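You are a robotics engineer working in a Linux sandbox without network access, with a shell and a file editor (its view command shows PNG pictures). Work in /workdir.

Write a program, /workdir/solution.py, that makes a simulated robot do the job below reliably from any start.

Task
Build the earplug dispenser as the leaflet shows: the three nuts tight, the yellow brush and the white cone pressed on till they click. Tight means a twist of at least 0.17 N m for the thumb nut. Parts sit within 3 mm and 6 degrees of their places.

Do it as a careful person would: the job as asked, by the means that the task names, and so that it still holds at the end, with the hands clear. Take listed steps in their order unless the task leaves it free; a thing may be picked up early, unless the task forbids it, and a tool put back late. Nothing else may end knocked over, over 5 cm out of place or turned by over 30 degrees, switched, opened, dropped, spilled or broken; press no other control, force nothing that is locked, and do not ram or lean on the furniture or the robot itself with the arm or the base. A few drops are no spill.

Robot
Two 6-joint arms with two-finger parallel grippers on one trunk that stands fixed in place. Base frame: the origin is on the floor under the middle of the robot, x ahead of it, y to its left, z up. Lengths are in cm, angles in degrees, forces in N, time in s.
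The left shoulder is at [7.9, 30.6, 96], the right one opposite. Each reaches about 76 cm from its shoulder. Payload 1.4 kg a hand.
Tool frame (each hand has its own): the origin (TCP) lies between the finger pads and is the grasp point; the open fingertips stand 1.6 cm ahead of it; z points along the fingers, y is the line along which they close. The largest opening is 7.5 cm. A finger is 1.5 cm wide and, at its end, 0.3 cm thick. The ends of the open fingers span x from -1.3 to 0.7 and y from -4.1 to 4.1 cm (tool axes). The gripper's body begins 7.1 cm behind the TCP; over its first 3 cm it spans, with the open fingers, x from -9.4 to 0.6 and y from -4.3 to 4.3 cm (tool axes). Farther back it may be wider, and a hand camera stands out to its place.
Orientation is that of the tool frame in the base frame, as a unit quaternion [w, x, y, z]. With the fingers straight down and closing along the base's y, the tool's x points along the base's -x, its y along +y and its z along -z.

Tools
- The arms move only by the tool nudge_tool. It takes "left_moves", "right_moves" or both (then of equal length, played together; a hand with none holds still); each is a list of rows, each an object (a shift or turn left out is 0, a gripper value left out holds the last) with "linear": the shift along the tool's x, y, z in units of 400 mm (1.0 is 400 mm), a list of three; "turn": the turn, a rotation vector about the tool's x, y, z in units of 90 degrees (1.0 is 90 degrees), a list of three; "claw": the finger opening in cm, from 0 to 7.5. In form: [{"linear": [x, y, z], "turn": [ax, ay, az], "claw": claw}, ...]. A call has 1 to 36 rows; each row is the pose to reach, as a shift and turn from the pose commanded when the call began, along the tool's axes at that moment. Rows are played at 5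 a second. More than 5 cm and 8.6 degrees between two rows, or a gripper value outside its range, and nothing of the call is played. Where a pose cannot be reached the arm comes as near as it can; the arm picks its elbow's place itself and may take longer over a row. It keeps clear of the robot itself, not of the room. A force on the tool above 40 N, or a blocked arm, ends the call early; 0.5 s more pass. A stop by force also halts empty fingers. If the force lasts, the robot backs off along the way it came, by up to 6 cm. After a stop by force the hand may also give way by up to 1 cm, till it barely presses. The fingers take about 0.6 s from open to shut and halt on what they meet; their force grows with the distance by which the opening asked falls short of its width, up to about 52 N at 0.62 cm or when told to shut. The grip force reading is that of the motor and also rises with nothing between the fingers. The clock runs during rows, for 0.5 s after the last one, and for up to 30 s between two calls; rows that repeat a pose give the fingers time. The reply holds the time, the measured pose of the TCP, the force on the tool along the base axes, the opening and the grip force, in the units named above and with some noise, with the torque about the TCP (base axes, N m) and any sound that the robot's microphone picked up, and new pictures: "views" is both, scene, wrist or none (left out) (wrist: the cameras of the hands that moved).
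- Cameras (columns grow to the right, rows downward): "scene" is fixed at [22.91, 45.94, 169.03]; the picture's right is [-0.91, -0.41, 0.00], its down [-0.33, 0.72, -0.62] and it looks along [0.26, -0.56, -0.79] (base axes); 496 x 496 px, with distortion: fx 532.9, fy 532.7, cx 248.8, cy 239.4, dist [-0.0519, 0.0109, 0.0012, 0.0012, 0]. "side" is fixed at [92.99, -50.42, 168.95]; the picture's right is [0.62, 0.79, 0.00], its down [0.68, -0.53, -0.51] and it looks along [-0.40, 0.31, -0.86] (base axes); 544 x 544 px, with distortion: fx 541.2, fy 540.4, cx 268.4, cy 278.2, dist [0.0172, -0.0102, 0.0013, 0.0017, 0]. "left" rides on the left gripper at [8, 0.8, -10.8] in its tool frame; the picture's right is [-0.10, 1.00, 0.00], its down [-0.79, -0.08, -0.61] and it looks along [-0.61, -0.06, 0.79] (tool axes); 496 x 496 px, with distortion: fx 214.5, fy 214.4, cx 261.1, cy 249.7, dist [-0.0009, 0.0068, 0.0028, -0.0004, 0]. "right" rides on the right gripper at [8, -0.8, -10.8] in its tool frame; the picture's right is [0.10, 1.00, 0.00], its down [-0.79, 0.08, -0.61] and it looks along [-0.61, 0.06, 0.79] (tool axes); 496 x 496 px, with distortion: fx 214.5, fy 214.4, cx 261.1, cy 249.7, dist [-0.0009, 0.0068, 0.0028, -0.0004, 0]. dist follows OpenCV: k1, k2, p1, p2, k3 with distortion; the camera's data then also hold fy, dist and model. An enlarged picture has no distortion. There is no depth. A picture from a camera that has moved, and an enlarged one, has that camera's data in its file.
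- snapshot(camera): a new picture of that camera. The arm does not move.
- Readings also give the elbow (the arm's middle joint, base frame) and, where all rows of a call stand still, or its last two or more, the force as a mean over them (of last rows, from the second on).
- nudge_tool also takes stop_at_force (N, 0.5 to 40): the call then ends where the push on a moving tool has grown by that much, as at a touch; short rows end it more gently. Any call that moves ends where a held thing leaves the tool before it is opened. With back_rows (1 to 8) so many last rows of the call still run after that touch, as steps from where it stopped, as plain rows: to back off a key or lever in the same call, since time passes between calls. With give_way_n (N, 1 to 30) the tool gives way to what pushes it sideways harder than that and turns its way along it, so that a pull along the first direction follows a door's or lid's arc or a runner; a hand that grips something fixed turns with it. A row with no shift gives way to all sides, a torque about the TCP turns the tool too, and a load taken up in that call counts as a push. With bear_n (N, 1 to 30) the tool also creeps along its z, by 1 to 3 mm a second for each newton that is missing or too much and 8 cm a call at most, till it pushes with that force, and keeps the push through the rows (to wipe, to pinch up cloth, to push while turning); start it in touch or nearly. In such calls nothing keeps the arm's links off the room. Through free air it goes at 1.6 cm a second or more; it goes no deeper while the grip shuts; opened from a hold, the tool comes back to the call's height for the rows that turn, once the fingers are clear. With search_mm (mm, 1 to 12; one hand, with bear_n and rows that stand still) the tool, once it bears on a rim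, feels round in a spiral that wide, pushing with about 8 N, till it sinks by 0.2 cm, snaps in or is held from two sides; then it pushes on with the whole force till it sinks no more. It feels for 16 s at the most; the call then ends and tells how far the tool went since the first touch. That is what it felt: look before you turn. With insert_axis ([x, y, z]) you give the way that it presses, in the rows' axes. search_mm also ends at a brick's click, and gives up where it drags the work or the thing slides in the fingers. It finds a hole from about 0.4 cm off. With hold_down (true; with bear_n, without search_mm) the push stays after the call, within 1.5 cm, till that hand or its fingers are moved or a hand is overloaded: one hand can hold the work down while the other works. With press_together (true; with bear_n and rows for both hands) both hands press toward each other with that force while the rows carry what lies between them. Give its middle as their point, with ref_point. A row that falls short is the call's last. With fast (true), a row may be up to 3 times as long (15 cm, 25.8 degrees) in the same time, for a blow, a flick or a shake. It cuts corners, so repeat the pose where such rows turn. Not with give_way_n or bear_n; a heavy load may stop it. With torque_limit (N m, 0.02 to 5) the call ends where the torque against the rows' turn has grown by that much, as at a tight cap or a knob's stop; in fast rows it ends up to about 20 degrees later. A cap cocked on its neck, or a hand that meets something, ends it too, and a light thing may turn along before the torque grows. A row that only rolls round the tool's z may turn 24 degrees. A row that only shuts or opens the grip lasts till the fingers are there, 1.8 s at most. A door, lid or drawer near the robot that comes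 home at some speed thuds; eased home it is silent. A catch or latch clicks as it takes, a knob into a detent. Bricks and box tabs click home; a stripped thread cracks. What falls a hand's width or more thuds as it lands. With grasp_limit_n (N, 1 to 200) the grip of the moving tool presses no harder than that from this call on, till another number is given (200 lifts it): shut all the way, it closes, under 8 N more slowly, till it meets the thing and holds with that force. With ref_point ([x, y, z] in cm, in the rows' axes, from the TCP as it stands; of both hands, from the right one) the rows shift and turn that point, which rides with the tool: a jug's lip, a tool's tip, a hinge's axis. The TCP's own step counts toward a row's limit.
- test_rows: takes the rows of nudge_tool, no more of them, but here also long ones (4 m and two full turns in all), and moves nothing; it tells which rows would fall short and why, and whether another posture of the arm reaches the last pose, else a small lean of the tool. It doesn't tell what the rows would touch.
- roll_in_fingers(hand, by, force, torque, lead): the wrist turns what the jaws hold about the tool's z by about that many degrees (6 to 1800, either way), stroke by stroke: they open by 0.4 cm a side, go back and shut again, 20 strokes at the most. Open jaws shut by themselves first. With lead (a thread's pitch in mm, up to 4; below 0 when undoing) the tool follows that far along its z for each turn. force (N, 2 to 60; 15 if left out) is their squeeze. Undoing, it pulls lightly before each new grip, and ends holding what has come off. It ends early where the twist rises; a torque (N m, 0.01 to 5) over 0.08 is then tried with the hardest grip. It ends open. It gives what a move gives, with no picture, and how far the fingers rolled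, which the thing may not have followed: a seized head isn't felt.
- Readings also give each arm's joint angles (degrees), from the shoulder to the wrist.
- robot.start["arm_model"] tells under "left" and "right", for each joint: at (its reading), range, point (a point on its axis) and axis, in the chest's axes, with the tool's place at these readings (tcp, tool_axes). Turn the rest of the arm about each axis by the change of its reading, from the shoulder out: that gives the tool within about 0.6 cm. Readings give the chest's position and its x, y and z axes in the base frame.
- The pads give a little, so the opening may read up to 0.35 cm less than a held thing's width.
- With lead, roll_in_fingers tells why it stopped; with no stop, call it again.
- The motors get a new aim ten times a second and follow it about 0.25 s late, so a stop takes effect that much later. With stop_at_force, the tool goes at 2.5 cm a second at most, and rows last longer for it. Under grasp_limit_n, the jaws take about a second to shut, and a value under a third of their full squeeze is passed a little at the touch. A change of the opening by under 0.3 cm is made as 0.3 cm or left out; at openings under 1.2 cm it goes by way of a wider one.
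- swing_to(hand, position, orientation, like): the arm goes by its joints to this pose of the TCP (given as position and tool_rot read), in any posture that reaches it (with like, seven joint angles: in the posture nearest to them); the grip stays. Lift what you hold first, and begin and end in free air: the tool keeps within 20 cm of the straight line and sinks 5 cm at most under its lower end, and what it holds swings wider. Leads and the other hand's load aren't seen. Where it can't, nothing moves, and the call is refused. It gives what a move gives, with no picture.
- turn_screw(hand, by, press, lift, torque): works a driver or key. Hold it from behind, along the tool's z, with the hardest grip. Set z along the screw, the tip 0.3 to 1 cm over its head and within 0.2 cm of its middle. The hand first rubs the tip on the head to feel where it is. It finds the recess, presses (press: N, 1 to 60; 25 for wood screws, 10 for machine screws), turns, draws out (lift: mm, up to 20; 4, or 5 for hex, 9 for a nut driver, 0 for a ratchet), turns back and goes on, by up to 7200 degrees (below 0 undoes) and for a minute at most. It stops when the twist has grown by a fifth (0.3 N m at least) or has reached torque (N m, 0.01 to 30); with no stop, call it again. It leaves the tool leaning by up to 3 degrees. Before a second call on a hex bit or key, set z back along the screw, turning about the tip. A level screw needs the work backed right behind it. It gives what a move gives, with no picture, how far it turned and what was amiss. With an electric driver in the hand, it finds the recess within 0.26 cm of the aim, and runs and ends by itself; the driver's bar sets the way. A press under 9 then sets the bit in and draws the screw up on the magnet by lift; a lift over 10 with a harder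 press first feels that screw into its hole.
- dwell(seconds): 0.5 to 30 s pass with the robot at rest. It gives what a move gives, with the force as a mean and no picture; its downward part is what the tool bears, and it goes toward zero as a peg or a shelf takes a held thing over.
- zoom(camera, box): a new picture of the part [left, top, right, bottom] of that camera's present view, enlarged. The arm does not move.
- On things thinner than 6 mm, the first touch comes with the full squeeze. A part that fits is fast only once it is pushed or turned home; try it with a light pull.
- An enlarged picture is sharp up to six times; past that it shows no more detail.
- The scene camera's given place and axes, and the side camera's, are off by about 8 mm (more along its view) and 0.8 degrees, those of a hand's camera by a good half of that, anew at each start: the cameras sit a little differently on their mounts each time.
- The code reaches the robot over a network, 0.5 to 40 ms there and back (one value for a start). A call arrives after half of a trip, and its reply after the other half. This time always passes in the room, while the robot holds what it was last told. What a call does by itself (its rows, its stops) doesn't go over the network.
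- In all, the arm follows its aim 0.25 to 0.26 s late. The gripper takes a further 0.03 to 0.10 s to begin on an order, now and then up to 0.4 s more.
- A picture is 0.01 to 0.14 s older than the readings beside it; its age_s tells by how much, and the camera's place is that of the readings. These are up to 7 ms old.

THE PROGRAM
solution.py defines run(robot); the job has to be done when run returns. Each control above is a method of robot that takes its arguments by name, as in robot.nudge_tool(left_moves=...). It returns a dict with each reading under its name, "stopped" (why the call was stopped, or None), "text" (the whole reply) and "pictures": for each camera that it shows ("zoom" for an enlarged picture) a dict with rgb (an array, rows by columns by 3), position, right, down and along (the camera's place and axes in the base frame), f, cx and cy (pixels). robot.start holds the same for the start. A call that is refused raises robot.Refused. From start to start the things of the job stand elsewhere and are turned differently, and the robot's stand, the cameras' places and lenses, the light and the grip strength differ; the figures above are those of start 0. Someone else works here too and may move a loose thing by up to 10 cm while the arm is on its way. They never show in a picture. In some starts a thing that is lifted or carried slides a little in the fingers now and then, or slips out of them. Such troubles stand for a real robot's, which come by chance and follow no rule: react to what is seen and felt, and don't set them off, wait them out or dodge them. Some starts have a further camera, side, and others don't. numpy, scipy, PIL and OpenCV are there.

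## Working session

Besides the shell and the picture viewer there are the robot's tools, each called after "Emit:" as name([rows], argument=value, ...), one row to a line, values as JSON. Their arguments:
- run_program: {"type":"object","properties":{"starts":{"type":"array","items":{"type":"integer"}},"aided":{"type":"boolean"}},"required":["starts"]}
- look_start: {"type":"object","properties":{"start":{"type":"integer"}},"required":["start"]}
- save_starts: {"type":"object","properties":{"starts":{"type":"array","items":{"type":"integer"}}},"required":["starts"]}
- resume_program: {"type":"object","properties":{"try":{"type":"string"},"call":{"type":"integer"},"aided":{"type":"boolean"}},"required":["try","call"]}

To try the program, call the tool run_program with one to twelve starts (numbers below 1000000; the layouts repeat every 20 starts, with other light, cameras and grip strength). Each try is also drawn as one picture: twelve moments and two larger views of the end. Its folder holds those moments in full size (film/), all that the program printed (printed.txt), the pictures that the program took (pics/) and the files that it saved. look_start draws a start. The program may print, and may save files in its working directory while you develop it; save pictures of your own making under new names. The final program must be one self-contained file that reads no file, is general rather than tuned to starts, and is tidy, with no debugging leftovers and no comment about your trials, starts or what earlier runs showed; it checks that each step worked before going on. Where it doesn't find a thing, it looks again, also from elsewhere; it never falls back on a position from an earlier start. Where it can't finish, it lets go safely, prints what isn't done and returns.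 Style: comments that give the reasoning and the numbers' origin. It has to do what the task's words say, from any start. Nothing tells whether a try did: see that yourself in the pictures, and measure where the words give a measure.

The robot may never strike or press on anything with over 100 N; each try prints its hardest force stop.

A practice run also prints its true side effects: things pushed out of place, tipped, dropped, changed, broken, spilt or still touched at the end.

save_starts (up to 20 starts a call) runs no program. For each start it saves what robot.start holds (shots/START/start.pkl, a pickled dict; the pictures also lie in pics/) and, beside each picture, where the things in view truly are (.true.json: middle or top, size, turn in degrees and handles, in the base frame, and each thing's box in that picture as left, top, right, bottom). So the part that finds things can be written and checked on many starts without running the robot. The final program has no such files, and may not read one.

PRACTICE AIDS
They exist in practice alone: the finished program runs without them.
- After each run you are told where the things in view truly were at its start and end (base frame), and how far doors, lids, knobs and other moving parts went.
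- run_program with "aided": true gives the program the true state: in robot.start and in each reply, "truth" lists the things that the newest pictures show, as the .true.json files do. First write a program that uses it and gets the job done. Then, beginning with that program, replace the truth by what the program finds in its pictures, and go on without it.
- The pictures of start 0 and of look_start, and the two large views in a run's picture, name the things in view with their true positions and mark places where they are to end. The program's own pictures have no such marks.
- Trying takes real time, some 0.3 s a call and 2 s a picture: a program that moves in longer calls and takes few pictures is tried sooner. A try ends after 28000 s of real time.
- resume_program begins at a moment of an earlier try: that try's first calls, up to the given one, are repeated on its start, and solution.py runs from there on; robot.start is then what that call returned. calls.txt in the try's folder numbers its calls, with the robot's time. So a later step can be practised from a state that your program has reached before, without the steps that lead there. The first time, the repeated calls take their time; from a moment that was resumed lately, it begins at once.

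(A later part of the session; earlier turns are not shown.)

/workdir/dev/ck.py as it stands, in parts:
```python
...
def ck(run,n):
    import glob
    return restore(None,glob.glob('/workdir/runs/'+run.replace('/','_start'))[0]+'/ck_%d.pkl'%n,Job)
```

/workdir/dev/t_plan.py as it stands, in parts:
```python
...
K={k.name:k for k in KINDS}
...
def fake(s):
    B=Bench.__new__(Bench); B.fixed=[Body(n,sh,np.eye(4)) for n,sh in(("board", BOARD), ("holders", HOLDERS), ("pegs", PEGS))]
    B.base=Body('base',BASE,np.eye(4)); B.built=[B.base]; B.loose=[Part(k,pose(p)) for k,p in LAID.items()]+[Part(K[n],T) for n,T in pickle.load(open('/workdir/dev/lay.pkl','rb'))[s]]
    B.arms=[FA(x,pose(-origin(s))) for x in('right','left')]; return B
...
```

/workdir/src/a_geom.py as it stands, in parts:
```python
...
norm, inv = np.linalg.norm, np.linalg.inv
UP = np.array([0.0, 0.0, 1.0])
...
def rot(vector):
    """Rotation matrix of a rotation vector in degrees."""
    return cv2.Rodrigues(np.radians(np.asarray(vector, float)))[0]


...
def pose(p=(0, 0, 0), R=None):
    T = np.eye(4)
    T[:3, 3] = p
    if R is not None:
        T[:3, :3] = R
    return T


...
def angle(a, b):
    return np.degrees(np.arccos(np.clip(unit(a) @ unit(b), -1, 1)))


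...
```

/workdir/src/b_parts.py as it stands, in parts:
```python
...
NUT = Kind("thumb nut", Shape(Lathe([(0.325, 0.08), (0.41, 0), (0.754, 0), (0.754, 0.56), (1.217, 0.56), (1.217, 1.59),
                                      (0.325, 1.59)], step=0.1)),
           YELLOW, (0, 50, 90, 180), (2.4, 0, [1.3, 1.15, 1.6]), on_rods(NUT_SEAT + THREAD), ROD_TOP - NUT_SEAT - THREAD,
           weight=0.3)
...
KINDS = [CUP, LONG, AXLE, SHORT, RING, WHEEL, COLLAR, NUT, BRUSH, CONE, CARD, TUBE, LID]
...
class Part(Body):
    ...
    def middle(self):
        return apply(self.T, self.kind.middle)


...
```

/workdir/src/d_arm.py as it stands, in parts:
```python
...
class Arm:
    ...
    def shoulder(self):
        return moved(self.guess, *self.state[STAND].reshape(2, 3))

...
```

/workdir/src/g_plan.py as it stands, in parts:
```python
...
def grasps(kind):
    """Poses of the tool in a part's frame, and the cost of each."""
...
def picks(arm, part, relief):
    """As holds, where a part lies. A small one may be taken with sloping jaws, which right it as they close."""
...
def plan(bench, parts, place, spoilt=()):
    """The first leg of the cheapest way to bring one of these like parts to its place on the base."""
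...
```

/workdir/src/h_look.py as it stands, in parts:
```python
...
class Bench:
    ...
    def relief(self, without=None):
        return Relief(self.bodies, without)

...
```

```bash
cd /workdir && cat src/f_room.py src/b_parts.py; cat dev/why.py dev/ck.py dev/reach.py; ls runs/034_start183 runs/034_start199
```

```text
# ---------------------------------------------------------------- room for the hand
# Everything stands on the table and is reached from above, so a map of heights tells all:
# a hand that is above it is free, and so is its way straight up.

CELL = 0.125
CORNER = np.array([-32.0, -64.0])
MARGINS = (0.13, 0.38, 1.0)  # kept sideways: the fingers keep one, the rest of the hand the next
CRUISE = 9.0  # long moves pass over the tallest loose part, wherever someone may have put it


@lru_cache(3)
def bare_heights(back):
    cells = np.stack(np.meshgrid(np.arange(512), np.arange(1024), indexing="ij"), -1) * CELL + CORNER
    x, y = cells[..., 0], cells[..., 1]
    heights = np.where(x < -25.5, -12, ground(cells))
    # Behind the board leans the leaflet; beside it lie other people's things.
    behind = back + np.where(np.abs(y) < 26, 16.0, 21.0)
    return np.maximum(heights, np.where(x > behind, (3 * (x - behind)).clip(0, 30), -12)).astype(np.float32)


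@lru_cache(None)
def skin(shape):
    """Points all over a shape, nowhere farther apart than the smaller margin."""
    points = [shape.points]
    for solid in shape.solids:
        low, high = solid.table[:, 0].min(0), solid.table[:, 0].max(0)
        grid = np.stack(np.meshgrid(*[np.linspace(a, b, int((b - a) / 0.16) + 2) for a, b in zip(low, high)]), -1)
        grid = grid.reshape(-1, 3)
        points.append(grid[np.abs(solid.distance(grid) + 0.1) < 0.12])
    return np.concatenate(points)


@lru_cache(None)
def finger_points(closed, opened):
    """Points along the edges of the room that the fingers sweep between two openings."""
    # At each z: the x of the slanted edge, and how far the inner and the outer face stand back.
    table = np.array([(-6.6, -9.3, 0.35, 2.5), (-5.3, -9.3, 0.35, 2.5), (-4, -6, 0.27, 2.0), (-0.87, -2.9, 0.07, 0.7),
                      (0.18, -1.95, 0, 0.53), (1.6, -0.65, 0, 0.32)])
    levels = np.r_[np.arange(1.6, -1, -0.4), np.arange(-1.4, -6.7, -0.65)]
    back, inner, outer = [np.interp(levels, table[:, 0], column) for column in table.T[1:]]
    inner, outer = inner + closed / 2, outer + opened / 2
    return np.concatenate([np.c_[0.52 + a * (back - 0.52), side * (inner + b * (outer - inner)), levels] for side in (-1, 1)
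                           for a, b in ((0, 0), (0, 0.5), (0, 1), (0.5, 1), (1, 1), (1, 0.5), (1, 0))])


# The rail, the gripper's barrel, the block on it and the camera's bar.
BODY_POINTS = np.array(
    [*product(np.linspace(-9.4, 0.6, 7), np.linspace(-4.3, 4.3, 6), [-7.1]),
     *product((-9.4, 0.6), np.linspace(-4.3, 4.3, 6), [-9.0]),
     *[3.1 * heading(a) + (-4.4, 0, z) for a in range(0, 360, 45) for z in np.arange(-10.5, -21, -2)],
     *product([-9.2], (-1.2, 1.2), (-10.5, -12)),
     *product(np.arange(0, 8, 1.5), [0], [-11.7])])
# The camera is a drum behind its lens. It hangs under the fingers and so limits how flat they can lie.
CAMERA_POINTS = {side: apply(camera_seat(side), [heading(a) - UP * z for a in (90, *range(180, 361, 30)) for z in (0, 2.55)])
                 for side in SHOULDERS}
# The wrist's motor stands out from the last joint, and does not turn with it.
MOTOR_POINTS = np.array([(x, *r * heading(a)[:2]) for x, r in ((-4, 3.3), (-6.8, 3.3), (-9.6, 3.3), (-9.6, 1.3))
                         for a in range(0, 360, 36)])
SIGHT_LINE = np.linspace((8, 0, -10.8), PAD, 30)[:26]  # from the camera nearly to the pads


class Relief:
    """The heights of all that stands on the table (but for one part), spread sideways by each of the margins."""

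    def __init__(self, bodies, without):
        # A part that is seen far back shows that the table is free up to there.
        heights = bare_heights(max(int(without.middle[0]) - 12, 0) if without else 0).copy()
        for body in bodies:
            if body.shape is not BOARD and body is not without:
                points = apply(body.T, skin(body.shape))
                np.maximum.at(heights, self.cells(points), points[:, 2])
        self.maps = [cv2.dilate(heights, cv2.getStructuringElement(cv2.MORPH_ELLIPSE, (int(2 * margin / CELL) + 1,) * 2))
                     for margin in MARGINS]

    @staticmethod
    def cells(points):
        return tuple(((points[..., k] - np.float32(CORNER[k])) / CELL + 0.5).astype(np.int32).clip(0, size - 1)
                     for k, size in enumerate((512, 1024)))

    def depth(self, frames, points, margin=2):
        """By how much each of the frames must rise for these points of it to be free."""
        depths = []
        for some in np.array_split(frames.astype(np.float32), len(frames) // 1000 + 1):
            placed = (some[:, :3, :3] @ points.T.astype(np.float32) + some[:, :3, 3:]).transpose(0, 2, 1)
            depths.append((self.maps[margin][self.cells(placed)] - placed[..., 2]).max(1))
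        return np.concatenate(depths)

    def body_depth(self, arm, hands, margin=2):
        """The same for all of a hand but its fingers, and for its wrist."""
        unrolled = Rotation.from_rotvec(-arm.solve(hands)[0][:, 5:] * UP, degrees=True).as_matrix()
        return np.maximum(self.depth(hands, np.r_[BODY_POINTS, CAMERA_POINTS[arm.side]], margin),
                          self.depth(hands @ poses(WRIST, unrolled), MOTOR_POINTS))

    def fits(self, arm, hands, width, gap, margin):
        """Which of the hands, opened by a gap, have 1.5 mm of air under them.

        The pads need no wide margin on their inside, where the part and what it stands on are."""
        return np.maximum(self.depth(hands, finger_points(width + 0.5 * margin, width + gap), margin),
                          self.body_depth(arm, hands, margin + 1)) < -0.15

    def route(self, arm, goal, opening):
        """Joint angles from where the arm is to a goal: up, over all that is in the way, round the trunk, and down."""
        ends = difference(forward(goal), forward(arm.angles))
        count = int(norm(ends[:3]) + norm(goal - arm.angles) / 5) + 3
        hands = arm.shoulder @ np.array([forward(q) for q in np.linspace(arm.angles, goal, count)])
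        points = [finger_points(*sorted((round(arm.opening, 1), round(opening, 1)))), CAMERA_POINTS[arm.side]]
        if arm.held:
            points.append(apply(arm.grip, arm.held.shape.points))
        points = np.concatenate(points)
        rise = np.maximum(self.depth(hands, points), self.body_depth(arm, hands)) + 1.5
        if norm(ends[:2]) > 6 or norm(ends[3:]) > 20:
            rise = np.maximum(rise, CRUISE - (hands[:, 2, :3] @ points.T).min(1) - hands[:, 2, 3])
        apart = np.abs(np.subtract.outer(np.arange(count), np.arange(count)))
        rise = (rise - 0.6 * (apart - 1).clip(0)).max(1).clip(0)
        way = np.array([moved(hands[0], UP * h) for h in np.arange(0, rise[0], 1.5)]
                       + [moved(hand, UP * h) for hand, h in zip(hands, rise)]
                       + [moved(hands[-1], UP * h) for h in np.arange(0, rise[-1], 1.5)[::-1]])
        for _ in range(3):
            way[:, 0, 3] += (1.5 - trunk_clearance(arm, way)).clip(0)
        return arm.solve(way)[0].clip(LOW, HIGH)


# ---------------------------------------------------------------- the kit
# Sizes (cm) were fitted to enlarged pictures. The world frame has its origin on the board's
# top, under the axle of the finished dispenser; x points to the leaflet and z up. A part's own
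# frame has its origin under its axis, and stands as the part does in the dispenser.

TABLE, BOARD_HEIGHT = -1.1, 75.1  # the table under the board's top, and that over the floor
BOARD_X, BOARD_Y = (-19.48, 10.42), (-37.95, 37.95)
BASE_X, BASE_Y = (-9.9, 8.5), (-8.97, 8.97)
RODS = [(6.6, 0.0), (-2.2, 6.2), (-2.2, -6.2)]
BASE_TOP, ROD_TOP = 0.8, 11.08
NUT_SEAT, THREAD, PITCH = 9.3, 0.62, 0.1  # a nut slides freely till it is that high above its seat
OUTLET, SLOT, BRUSH_HOLE = (-2.7, 0.0), (-8.3, 5.5), (1.29, -2.37)
PLATE = [(x, y, 1.3) for x, y in RODS] + [(-2.6, 0, 2.16)]
ROD_HOLES = [(x, y, 0.355) for x, y in RODS]

BOARD = Shape(box(BOARD_X, BOARD_Y, (-0.82, 0), 0.8))
BASE = Shape(slab([(x, y, 1.57) for x in (-8.33, 6.93) for y in (-7.4, 7.4)], (0, BASE_TOP)),
             *[Lathe([(0, BASE_TOP), (0.28, BASE_TOP), (0.28, ROD_TOP - 0.1), (0.18, ROD_TOP), (0, ROD_TOP)], at)
               for at in RODS],
             pipe(2.15, 2.45, (BASE_TOP, 1.1), OUTLET, 0.3),
             box((-9.0, -7.6), (2.2, 8.8), (BASE_TOP, 1.8)))
HOLDERS = Shape(box((-16.7, -15.3), (2.2, 8.8), (0, 0.9)))
PEDESTALS = [(-7, 32.5, 0.8), (-16, -5, 0.2)]  # where the ring and the brush stand on theirs
PEGS = Shape(pipe(0, 1.0, (0, 0.8), (-7, 32.5)), pipe(0, 0.52, (0.8, 1.25), (-7, 32.5)), pipe(0.5, 1.09, (0, 0.8), (-16, -5)),
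             *[pipe(0, 0.26, (0, 1.0), at) for y in (0, 1, 2) for at in ((-10.5, -13.5 - 5 * y), (-15.5, 23 + 5.5 * y))])


def bush(bore, outer, height):
    """A sleeve with a chamfer at both ends of its bore."""
    return Shape(Lathe([(bore, 0.1), (bore + 0.1, 0), (outer, 0), (outer, height), (bore + 0.1, height), (bore, height - 0.1)],
                       step=0.1))


class Kind:
    """A sort of part.

    colour: bounds on brightness, redness and yellowness (see tints).
    rests: the tilts at which it can lie on level ground.
    grip: the width between the jaws, how far their middle is from the axis, and the heights to take it at.
    places: where it belongs in the dispenser.
    entry: how high above that place it meets what guides it.
    guide: the sort of part that guides it, if not the base.
    fall: how far it may be left to slide down that guide.
    spins: after how many degrees about its axis it looks the same (0: it is round).
    keyed: whether that turn matters in the dispenser.
    flips: whether it is the same upside down.
    weight, squeeze: in N."""

    def __init__(self, name, shape, colour, rests, grip, places, entry, guide=None, fall=0.0,
                 spins=0, keyed=False, flips=False, weight=0.1, squeeze=200):
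        self.name, self.shape, self.colour, self.rests = name, shape, np.float32(colour), rests
        self.width, self.offset, self.heights = grip
        self.places, self.entry, self.guide, self.fall = places, entry, guide, fall
        self.spins, self.keyed, self.flips, self.weight, self.squeeze = spins, keyed, flips, weight, squeeze
        self.height = shape.points[:, 2].max()
        self.middle = UP * self.height / 2
        self.radius = norm(shape.points[:, :2], axis=1).max()
        self.size = norm(shape.points - self.middle, axis=1).max()
        self.corners = spaced(shape.points[ConvexHull(shape.points).vertices], 32)


def on_rods(height):
    return [(x, y, height) for x, y in RODS]


ANY, DARK, PALE = [(-9, 9)] * 3, [(-9, -0.7), (-0.35, 0.1), (-0.6, -0.1)], [(-0.7, 0.9), (-0.3, 0), (-0.55, -0.15)]
YELLOW, ORANGE = [(-1.6, 0.9), (-0.25, 0.25), (0.2, 9)], [(-1.6, 0.3), (0.3, 9), (0.1, 9)]
TEAL = [(-1.3, 0.3), (-9, -0.6), (-0.7, 0)]

CUP = Kind("cup", Shape(Lathe([(0, 0), (2.01, 0), (2.4, 2.58), (2.25, 2.58), (1.89, 0.23), (0, 0.23)], step=0.2)),
           ORANGE, (0, 82, 180), (4.8, 0, [2.2]), [(*OUTLET, BASE_TOP)], 0.3, squeeze=15)
LONG = Kind("long sleeve", bush(0.355, 0.8, 4.5), ANY, (0, 90), (1.6, 0, [3.6, 2.9, 2.25, 4.2]),
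            on_rods(BASE_TOP), ROD_TOP - BASE_TOP, fall=2.5, flips=True, weight=0.2)
AXLE = Kind("axle plate", Shape(slab(PLATE, (0, 0.5), ROD_HOLES + [(*OUTLET, 1.0)], 24),
                                Lathe([(0, 0.5), (0.59, 0.5), (0.59, 3.77), (0.46, 3.9), (0, 3.9)])),
            PALE, (0,), (1.2, 0, [2.9]), [(0, 0, 5.3)], ROD_TOP - 5.3, fall=0.5, spins=360, keyed=True, weight=0.7)
SHORT = Kind("short sleeve", bush(0.355, 0.797, 3.0), DARK, (0, 90), (1.6, 0, [2.2, 1.5, 2.75]),
             on_rods(5.8), ROD_TOP - 5.8, fall=1.5, flips=True)
RING = Kind("glide ring", bush(0.66, 1.3, 0.6), DARK, (0, 90), (2.6, 0, [0.45, 0.7]), [(0, 0, 5.8)], 3.4, AXLE,
            fall=1.5, flips=True)
WHEEL = Kind("wheel", Shape(slab([(0, 0, 5.15)], (0, 2.2), [(*2.7 * heading(a)[:2], 0.84) for a in (0, 90, 180, 270)], 40),
                            Lathe([(0, 2.2), (1.088, 2.2), (1.088, 4.66), (0.95, 4.8), (0, 4.8)])),
             ORANGE, (0,), (2.2, 0, [3.8]), [(0, 0, 6.4)], 2.8, AXLE, fall=0.5, spins=90, keyed=True, weight=1.0)
COLLAR = Kind("collar plate",
              Shape(slab(PLATE, (0, 0.5), ROD_HOLES + [(0, 0, 1.21), (1.29, 2.37, 0.84), (*BRUSH_HOLE, 0.45)], 24),
                    Lathe([(4.08, 0.5), (4.37, 0.5), (4.37, 1.7), (4.2, 1.7), (4.08, 1.58)], step=0.3)),
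              TEAL, (0,), (0.42, 4.18, [1.6, 1.25]), [(0, 0, 8.8)], 2.3, fall=0.5, spins=360, keyed=True, weight=0.7)
NUT = Kind("thumb nut", Shape(Lathe([(0.325, 0.08), (0.41, 0), (0.754, 0), (0.754, 0.56), (1.217, 0.56), (1.217, 1.59),
                                      (0.325, 1.59)], step=0.1)),
           YELLOW, (0, 50, 90, 180), (2.4, 0, [1.3, 1.15, 1.6]), on_rods(NUT_SEAT + THREAD), ROD_TOP - NUT_SEAT - THREAD,
           weight=0.3)
RIBS = [r * heading(a + d) + UP * z for a in range(0, 360, 60) for d in (-6.3, 6.3)
        for r, z in ((1.5, 0.98), (1.59, 1.8), (0.45, 3.38))]
CONE = Kind("cone", Shape(Lathe([(0, 1.0), (1.12, 1.0), (1.12, 0.1), (1.22, 0), (1.515, 0), (1.515, 0.98), (1.15, 1.8), (0, 1.8)],
                                step=0.1), Hull(RIBS, step=0.15)),
            PALE, (0, 90, 122), (3.1, 0, [1.1, 0.8, 1.7]), [(0, 0, 10.2)], 1.0, WHEEL, spins=60)
BRUSH = Kind("brush", Shape(Lathe([(0, 0), (0.31, 0), (0.39, 0.08), (0.39, 0.6), (0.65, 0.6), (0.65, 2.33), (0.58, 2.4),
                                   (0, 2.4)], step=0.1)),
             YELLOW, (0, 90, 180), (1.3, 0, [1.8, 1.4, 2.2]), [(*BRUSH_HOLE, 8.7)], 0.6, COLLAR)
CARD = Kind("card", Shape(box((-0.15, 0.15), (-2.8, 2.8), (0, 4.2), 0.15)), ANY, (0, 90), (0.3, 0, [3.3]),
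            [(*SLOT, BASE_TOP)], 1.0, fall=0.3, spins=180, keyed=True)
TUBE = Kind("tube", Shape(pipe(3.73, 4.0, (0, 8), step=0.25), clear=True), ANY, (0, 90), (0.5, 3.75, [7.4, 7.7]),
            [(0, 0, 9.3)], 1.2, COLLAR, flips=True, weight=0.6)
LID = Kind("lid", Shape(Lathe([(0, 0), (3.48, 0), (3.65, 0.8), (4.2, 0.8), (4.2, 1.13), (4, 1.25), (1.1, 1.41), (1.1, 2.83),
                               (0.94, 3), (0, 3)], step=0.2)),
           TEAL, (0, 150), (2.2, 0, [2.5, 2.2]), [(0, 0, 16.5)], 0.8, TUBE, weight=0.4)
KINDS = [CUP, LONG, AXLE, SHORT, RING, WHEEL, COLLAR, NUT, BRUSH, CONE, CARD, TUBE, LID]

# The big parts have their own places on the board. They help to tell the board from afar.
LAID = {AXLE: (0, 19, 0), COLLAR: (0, -18.5, 0), WHEEL: (4, 32, 0), CUP: (-14.5, 15, 0), CARD: (-16, 5.5, 0),
        RING: PEDESTALS[0]}
DECKS = {AXLE: 5.0, WHEEL: 7.8, COLLAR: 8.5}  # how high over the base a part lies that has fallen on one of these
COLOURS = {"board": (215, 165, 100), "base": (95, 85, 85), "axle plate": (250, 235, 215), "wheel": (215, 100, 25),
           "collar plate": (35, 130, 120), "cup": (200, 100, 35)}


class Part(Body):
    def __init__(self, kind, T):
        super().__init__(kind.name, kind.shape, T)
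        self.kind = kind

    @property
    def middle(self):
        return apply(self.T, self.kind.middle)


def within(points, xs, ys, margin=0.0):
    x, y = points[..., 0], points[..., 1]
    return (x > xs[0] - margin) & (x < xs[1] + margin) & (y > ys[0] - margin) & (y < ys[1] + margin)


def ground(points):
    """The height of the table, the board or the base under these points."""
    return np.where(within(points, BASE_X, BASE_Y), BASE_TOP, np.where(within(points, BOARD_X, BOARD_Y), 0, TABLE))
from ck import *
from show import *
def why(B,arm,part,options=None,top=6):
    kind=part.kind; rel=B.relief(part)
    options=aliases(kind,part.T) if options is None else options
    G=grasps(kind)[0]
    hands=(options@G[:,None]); gi=np.repeat(np.arange(len(G)),len(options)); hands=hands.reshape(-1,4,4)
    q,b=arm.solve(hands); ok=(np.minimum(q-LOW,HIGH-q).min(-1)>2)&(b<2)&(hands[:,2,2]<.1); hands,b,gi,q=hands[ok],b[ok],gi[ok],q[ok]
    f=rel.depth(hands,finger_points(kind.width,kind.width+.4),0); d=rel.body_depth(arm,hands,1); b2=arm.solve(raised(hands,4))[1]
    worst=np.max([b+.15,b2+.15,f+.15,d+.4],0)
    for i in np.argsort(worst)[:top]: print('  tilt %.0f beyond %.2f lifted %.2f fingers %.2f body %.2f'%(angle(hands[i,:3,2],-UP),b[i],b2[i],f[i],d[i]),q[i],apply(inv(G[gi[i]]),kind.middle))
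if __name__=='__main__':
    B=ck('030/179',800); A=B.arms[0]; p=[p for p in B.loose if p.kind is NUT][0]
    print(p.middle,angle(p.T[:3,2],UP),A.shoulder[:3,3],rotvec(A.shoulder[:3,:3]),A.state[ZERO],[(x.name,x.middle) for x in B.loose]); why(B,A,p)
    print(picks(A,p,B.relief(p))[0].min())
    B=ck('030/175',1041); A=B.arms[0]; p=[p for p in B.loose if p.kind is TUBE][0]
    print(p.middle,angle(p.T[:3,2],UP),A.shoulder[:3,3],rotvec(A.shoulder[:3,:3]),A.state[ZERO],[(x.name,x.middle) for x in B.loose]); why(B,A,p)
    print(picks(A,p,B.relief(p))[0].min())
from load import *
import time
exec(open('/workdir/dev/common.py').read())
def ck(run,n):
    import glob
    return restore(None,glob.glob('/workdir/runs/'+run.replace('/','_start'))[0]+'/ck_%d.pkl'%n,Job)
from t_plan import *
def reach(kind,R,slopes,tol=-.15,y=-18):
    B=fake(0); B.loose=[]; A=B.arms[0]
    import functools
    rel=Relief([],None); rel.maps=[np.full_like(m,-1.1) for m in rel.maps]
    for m in rel.maps: m[:int((10.42+32)/CELL)+3]=0
    G,c=grasps(kind); out=[]
    for slope in slopes:
        best=(-99,)
        for x in (13,15,17):
            T=pose((x,y,-1.1-(kind.corners@R[2]).min()),R); T=moved(T,(np.array([x,y,0])-apply(T,kind.middle))*(1,1,0))
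            lean=pose(UP*kind.heights[0],rot((0,slope,0)))@pose(-UP*kind.heights[0])
            H=((aliases(kind,T)@lean)@G[:,None]).reshape(-1,4,4); q,b=A.solve(H)
            ok=(np.minimum(q-LOW,HIGH-q).min(-1)>2)&(b<3)&(H[:,2,2]<.1); H,b=H[ok],b[ok]
            if not len(H): continue
            ok=rel.fits(A,H,kind.width,.4,0); H,b=H[ok],b[ok]
            if len(H): i=b.argmin(); out.append('%d:x%d %.1f(t%.0f)'%(slope,x,x-b[i]+tol,angle(H[i,:3,2],-UP)))
    print(kind.name,round(angle(R[:,2],UP)),' '.join(out))
if __name__=='__main__':
    for k in (NUT,BRUSH,SHORT,CONE,TUBE): reach(k,np.eye(3),(0,14,-14,21,-21,28,-28,35,-35) if k is not TUBE else (0,10,-10))
runs/034_start183:
calls.txt
ck_113.pkl
ck_157.pkl
ck_210.pkl
ck_266.pkl
ck_304.pkl
ck_342.pkl
ck_376.pkl
ck_414.pkl
ck_450.pkl
ck_488.pkl
ck_527.pkl
ck_581.pkl
ck_725.pkl
ck_761.pkl
ck_84.pkl
ck_873.pkl
film
film.png
log.txt
notes.pkl
printed.txt
rec.pkl
solution.py

runs/034_start199:
calls.txt
ck_177.pkl
ck_212.pkl
ck_244.pkl
ck_300.pkl
ck_347.pkl
ck_378.pkl
ck_407.pkl
ck_444.pkl
ck_476.pkl
ck_515.pkl
ck_578.pkl
ck_616.pkl
ck_763.pkl
ck_798.pkl
ck_84.pkl
ck_905.pkl
film
film.png
log.txt
notes.pkl
printed.txt
rec.pkl
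solution.py
```

```bash
cd /workdir && grep -n "LEG\|TROUBLE\|found\|took\|closer\|doubtful" runs/034_start183/log.txt | tail -40; cat dev/common.py dev/main.py dev/t_plan.py | head -120
```

```text
234:376 LEG short sleeve right 5.33 True 605.20
241:390 took short sleeve right 1.45 53.50 [ 0.19 0.02 0.28 -0.53 -0.03 -0.39]
260:414 LEG glide ring right 1.79 True 665.10
267:427 took glide ring right 2.46 50.70 [ 0. 0.03 -0.11 -0.16 0.34 0.52]
285:450 LEG wheel left 3.90 True 383.20
292:461 took wheel left 2.09 50.70 [-0.04 0.02 -0.04 0.06 -0.1 0.11]
311:488 LEG collar plate right 0.04 True 727.00
318:499 took collar plate right 0.25 52.50 [ 0.01 0.04 0.04 -0.27 0.13 0.25]
335:527 LEG thumb nut right 0.01 True 843.20
342:539 took thumb nut right 2.25 51.30 [ 0.06 -0.02 0.07 -0.27 -0.86 -0.23]
344:541 TROUBLE the thumb nut slipped out of the fingers
348:549 found thumb nut 0.58 [-15.93 -23.8 0.76] 4.41
349:549 LEG thumb nut right 1.40 True 884.30
356:559 took thumb nut right 2.28 48.80 [-0.08 -0.05 -0.01 -0.1 0.05 -0.15]
454:725 LEG thumb nut right 0.51 True 1317.20
461:735 took thumb nut right 2.28 48.90 [-0.09 -0.03 0.05 -0.17 0.37 -0.04]
534:873 LEG thumb nut right 2.90 True 1680.90
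541:886 took thumb nut right 2.25 49.40 [0.07 0.04 0.07 0.03 0.2 0.13]
543:889 TROUBLE the thumb nut slipped out of the fingers
547:897 found thumb nut 0.54 [ -3.75 -11.8 0.84] 176.75
548:897 LEG thumb nut right inf True 1728.40
549:897 TROUBLE the thumb nut can't be reached
553:904 found thumb nut 0.54 [ -3.76 -11.8 0.83] 176.34
554:904 LEG thumb nut right inf True 1743.80
555:904 TROUBLE the thumb nut can't be reached
559:911 found thumb nut 0.54 [ -3.77 -11.8 0.83] 175.88
560:911 LEG thumb nut right inf True 1759.60
561:911 TROUBLE the thumb nut can't be reached
565:918 found thumb nut 0.55 [ -3.76 -11.8 0.83] 176.15
566:918 LEG thumb nut right inf True 1776.30
567:918 TROUBLE the thumb nut can't be reached
571:925 found thumb nut 0.55 [ -3.77 -11.8 0.83] 176.02
572:925 LEG thumb nut right inf True 1792.20
573:925 TROUBLE the thumb nut can't be reached
577:932 found thumb nut 0.55 [ -3.77 -11.8 0.83] 176.30
578:932 LEG thumb nut right inf True 1808.50
579:932 TROUBLE the thumb nut can't be reached
583:939 found thumb nut 0.55 [ -3.76 -11.8 0.83] 175.98
584:939 LEG thumb nut right inf True 1825.10
585:939 TROUBLE the thumb nut can't be reached
KN={k.name:k for k in KINDS}
def save(B):
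    """checkpoint for resume_program, keyed by the call number"""
    d={'arms':[{k:v for k,v in vars(A).items() if k not in('robot','held','reply','lens')}|{'held':B.loose.index(A.held) if A.held else None,'lens':{**A.lens,'rgb':[0]*496},'reply':{**A.reply,'pictures':None}} for A in B.arms],
       'loose':[(p.name,p.T) for p in B.loose],'built':[(p.name,p.T) for p in B.built]}
    pickle.dump(d,open('ck_%d.pkl'%NOTE['robot'].n,'wb')); note('SAVED', 'real %.0f'%(time.time()-NOTE['t0']))
NOTE['t0']=time.time()
def restore(robot,f,cls):
    d=pickle.load(open(f,'rb')); B=cls.__new__(cls); B.robot=robot; B.sure=True
    B.fixed=[Body(n,sh,np.eye(4)) for n,sh in(("board", BOARD), ("holders", HOLDERS), ("pegs", PEGS))]
    B.base=Body('base',BASE,dict(d['built']).get('base',np.eye(4)))
    B.loose=[Part(KN[n],T) for n,T in d['loose']]; B.built=[B.base]+[Part(KN[n],T) for n,T in d['built'] if n!='base']; B.arms=[]
    for a in d['arms']:
        A=Arm.__new__(Arm); A.drag,A.bias=np.zeros((2,6)); vars(A).update(a); A.robot=robot; A.held=None if a['held'] is None else B.loose[a['held']]; B.arms.append(A)
    return B
def extra(r): return [l for l in r['text'].split('\n') if not l.startswith(('clock','left_','right_','chest','right joints','left joints'))]
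def main(robot):
    real_run(robot)
from load import *
import resource
def stand(s): return {3:(0,-5),15:(0,-5),16:(0,-5),6:(-15,-15),9:(-15,-15),18:(-15,-15)}.get(s%20,(0,0))
def origin(s): return np.array([61+float(os.environ.get("DX",0))+stand(s)[0],-12+stand(s)[1],75.1])
K={k.name:k for k in KINDS}
class FA(Arm):
    def __init__(s,side,floor): s.side=side; s.guess=floor@pose(SHOULDERS[side]); s.state=FIRST_GUESS.copy(); s.held=None
def fake(s):
    B=Bench.__new__(Bench); B.fixed=[Body(n,sh,np.eye(4)) for n,sh in(("board", BOARD), ("holders", HOLDERS), ("pegs", PEGS))]
    B.base=Body('base',BASE,np.eye(4)); B.built=[B.base]; B.loose=[Part(k,pose(p)) for k,p in LAID.items()]+[Part(K[n],T) for n,T in pickle.load(open('/workdir/dev/lay.pkl','rb'))[s]]
    B.arms=[FA(x,pose(-origin(s))) for x in('right','left')]; return B
def one(s):
    B=fake(s); o=f'{s}:'; t=time.time()
    for k in KINDS:
        o+=' |'+k.name[:2]
        for pl in k.places:
            o+=' '
            for i in range(4):
                L=plan(B,[p for p in B.loose if p.kind is k],np.array(pl))
                if i==0: o+='%.1f'%L.cost
                o+=L.arm.side[0].upper()+'>'.join('%.0f'%angle((T@L.grasp)[:3,2],-UP)+('(%.1f)'%b if b>-1.8 else '') for T in(L.start,L.goal) for b in[L.arm.solve(T@L.grasp)[1]])
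                L.part.T=L.goal
                if L.last or not np.isfinite(L.cost): break
            L.part.T=pose(pl); B.loose.remove(L.part); B.built.append(L.part)
    print(o,'%.0fs %dM'%(time.time()-t,resource.getrusage(0).ru_maxrss//1000),flush=True)
if __name__=='__main__':
    from multiprocessing import Pool
    with Pool(2) as p: p.map(one,[int(a) for a in sys.argv[1:]] or range(20),1)
```

```bash
cd /workdir/dev && cat > s_.py <<'E'
from why import *
B=ck('034/183',873); p=[p for p in B.loose if p.kind is NUT][0]
print([(x.name,x.middle) for x in B.loose])
for A in B.arms: print(A.side,A.shoulder[:3,3])
p.T=pose((-3.75,-11.8,1.59),rot((180,0,0)))
for A in B.arms:
    c,s=picks(A,p,B.relief(p)); G=grasps(NUT)[0]
    ok=np.isfinite(c); print(A.side,c.min(),ok.sum(), sorted(set(np.round([angle((s[i]@G[i])[:3,2],-UP) for i in np.flatnonzero(ok)]))))
t=time.time(); L=plan(B,[p],np.array(NUT.places[2])); print(L.cost,time.time()-t)
for xy in [(-14,-20),(-8,-25),(0,-20),(-10,20),(-14,-10)]:
  p.T=pose((*xy,1.59),rot((180,0,0)))
  for i in range(4):
    t=time.time(); L=plan(B,[p],np.array(NUT.places[2])); print(xy,L.cost,L.last,L.arm.side,L.goal[:3,3],angle(L.goal[:3,2],UP),time.time()-t)
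    p.T=L.goal
    if L.last or np.isinf(L.cost): break
E
timeout 550 python s_.py | head -60
```

```text
[('card', array([-16. ,   5.5,   2.1])), ('brush', array([-13.49, -17.41,   1.23])), ('thumb nut', array([-21.86,  -2.48,   0.07])), ('lid', array([-17.4 , -40.04,   1.11])), ('tube', array([  9.86, -38.86,   3.52])), ('cone', array([ 12.98, -25.85,   0.58]))]
right [-56.01 -12.68  20.82]
left [-54.59  47.32  20.83]
right inf 0 []
left inf 0 []
inf 1.1739120483398438
(-14, -20) inf True right [-1.94 -6.03  9.92] 0.0 1.6381993293762207
(-8, -25) inf True right [-1.94 -6.03  9.92] 0.0 1.358273983001709
(0, -20) inf True right [-1.94 -6.03  9.92] 0.0 0.9627399444580078
(-10, 20) inf True right [-1.94 -6.03  9.92] 0.0 1.84550142288208
(-14, -10) inf True right [-1.94 -6.03  9.92] 0.0 1.865962266921997
```

```bash
cd /workdir/dev && cat > t_rests.py <<'E'
from t_plan import *
def one(a):
    name,tilt=a; k=K[name]; out=f'{name} {tilt}:'; t=time.time()
    for xy,yaw in [((-14,-20),40),((-3.75,-11.8),200),((3,-28),100),((-13,-3),300)]:
        B=fake(0); B.loose=[p for p in B.loose if KINDS.index(p.kind)>KINDS.index(k) and norm(p.middle[:2]-xy)>p.kind.size+k.size]
        B.built+= [Part(kk,pose(pl)) for kk in KINDS[:KINDS.index(k)] for pl in kk.places]
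        R=rot(UP*yaw)@rot((0,tilt,0)); p=Part(k,pose((*xy,-(k.corners@R[2]).min()),R)); B.loose.append(p); out+=' |'
        for i in range(5):
            L=plan(B,[p],np.array(k.places[0]))
            out+=' %.1f%s'%(L.cost,L.arm.side[0])+('' if L.last else '>%.0f'%angle(L.goal[:3,2],UP))
            p.T=L.goal
            if L.last or np.isinf(L.cost): break
    print(out,'%.0fs'%(time.time()-t),flush=True)
if __name__=='__main__':
    from multiprocessing import Pool
    jobs=[(k.name,r) for k in KINDS for r in k.rests if not sys.argv[1:] or k.name in sys.argv[1:]]
    with Pool(4) as p: p.map(one,jobs,1)
E
nproc; free -g | head -2; timeout 570 python t_rests.py | head -60
```

```text
2
               total        used        free      shared  buff/cache   available
Mem:               3           0           3           0           0           3
cup 0: | 0.0r | 0.0r | 0.0r | 0.0r 2s
cup 180: | infr | infr | infr | infr 2s
cup 82: | 4.3r>0 0.0r | 4.4r>0 0.0r | 1.0r | 0.8r 8s
axle plate 0: | 0.4r | 5.0r>0 0.5r | 4.8r>0 0.4r | 0.4r 13s
long sleeve 0: | 0.2r | 0.2r | 0.2r | 0.2r 19s
short sleeve 0: | 0.0r | 0.7r | 0.7r | 0.3r 16s
glide ring 0: | 2.5r | 2.5r | 2.4r | 2.8r 12s
wheel 0: | 0.1r | 0.1r | 0.2r | 0.1r 1s
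glide ring 90: | 2.6r | 9.4r>0 2.4r | 2.7r | 2.4r 27s
short sleeve 90: | 3.9r | 5.1r>0 0.0r | 5.3r | 2.5r 37s
thumb nut 0: | 0.0r | 1.2r | 1.1r | 0.0r 5s
collar plate 0: | 0.4r | 5.1r>0 0.6r | 4.7r>0 0.5r | 0.4r 27s
thumb nut 50: | 0.0r | 4.0r>0 0.0r | 1.6r | 0.7r 13s
thumb nut 90: | 2.0r | 4.7r>0 0.0r | 1.8r | 1.5r 14s
brush 0: | 7.9r | 7.9r | 7.9r | 7.9r 6s
thumb nut 180: | infr | infr | infr | infr 13s
cone 0: | 2.3r | 2.5r | 2.4r | 2.2r 5s
cone 90: | 6.1r | 6.7r>0 2.2r | 4.3r | 4.1r 15s
long sleeve 90: | 5.5r>0 0.2r | 5.3r>0 0.2r | 3.2r | 5.2r>0 0.2r 106s
card 0: | 4.2r | 11.9r>0 1.8l | 5.0r | 4.0r 1s
card 90: | infr | infr | infr | infr 1s
tube 0: | 0.0r | 0.0r | 0.0r | 0.0r 4s
tube 90: | 1.1r | 2.0l | 0.8r | 0.4r 3s
lid 0: | 0.0r | 0.0r | 0.0r | 0.0r 2s
lid 150: | infr | infr | infr | infr 1s
brush 90: | 13.7r>0 7.9r | 18.0r>90 11.7r | 18.2r>0 7.9r | 14.1r>0 7.9r 128s
cone 122: | 7.4r>90 2.7r | 7.1r>90 2.7r | 11.5r>0 2.3r | 11.3r>0 2.3r 172s
brush 180: | 18.3r>90 12.8r>0 7.9r | 18.4r>90 12.8r>0 7.9r | 18.4r>90 12.8r>0 7.9r | 18.3r>90 12.8r>0 7.9r 282s
```

```bash
cd /workdir && for f in runs/*/log.txt; do grep -A8 "slipped" $f | grep "slipped\|found" | sed "s|^|$(dirname $f | sed 's|runs/||') |"; done | head -80
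```

```text
026_start120 937 TROUBLE the tube slipped out of the fingers
026_start120 951 found tube 0.48 [ 4.44 -35.49 3.97] 0.14
029_start155 230 TROUBLE the axle plate slipped out of the fingers
029_start155 238 found axle plate 0.67 [ 0.07 19.07 1.98] 0.09
030_start162 514 TROUBLE the thumb nut slipped out of the fingers
030_start162 522 found thumb nut 0.61 [ 2.09 -13.04 0.72] 4.13
031_start175 93 TROUBLE the tube slipped out of the fingers
031_start175 103 found tube 0.44 [ 13.19 -32.38 3.58] 10.60
034_start183 541 TROUBLE the thumb nut slipped out of the fingers
034_start183 Setback: the thumb nut slipped out of the fingers.
034_start183 549 found thumb nut 0.58 [-15.93 -23.8 0.76] 4.41
034_start183 889 TROUBLE the thumb nut slipped out of the fingers
034_start183 Setback: the thumb nut slipped out of the fingers.
034_start183 897 found thumb nut 0.54 [ -3.75 -11.8 0.84] 176.75
```

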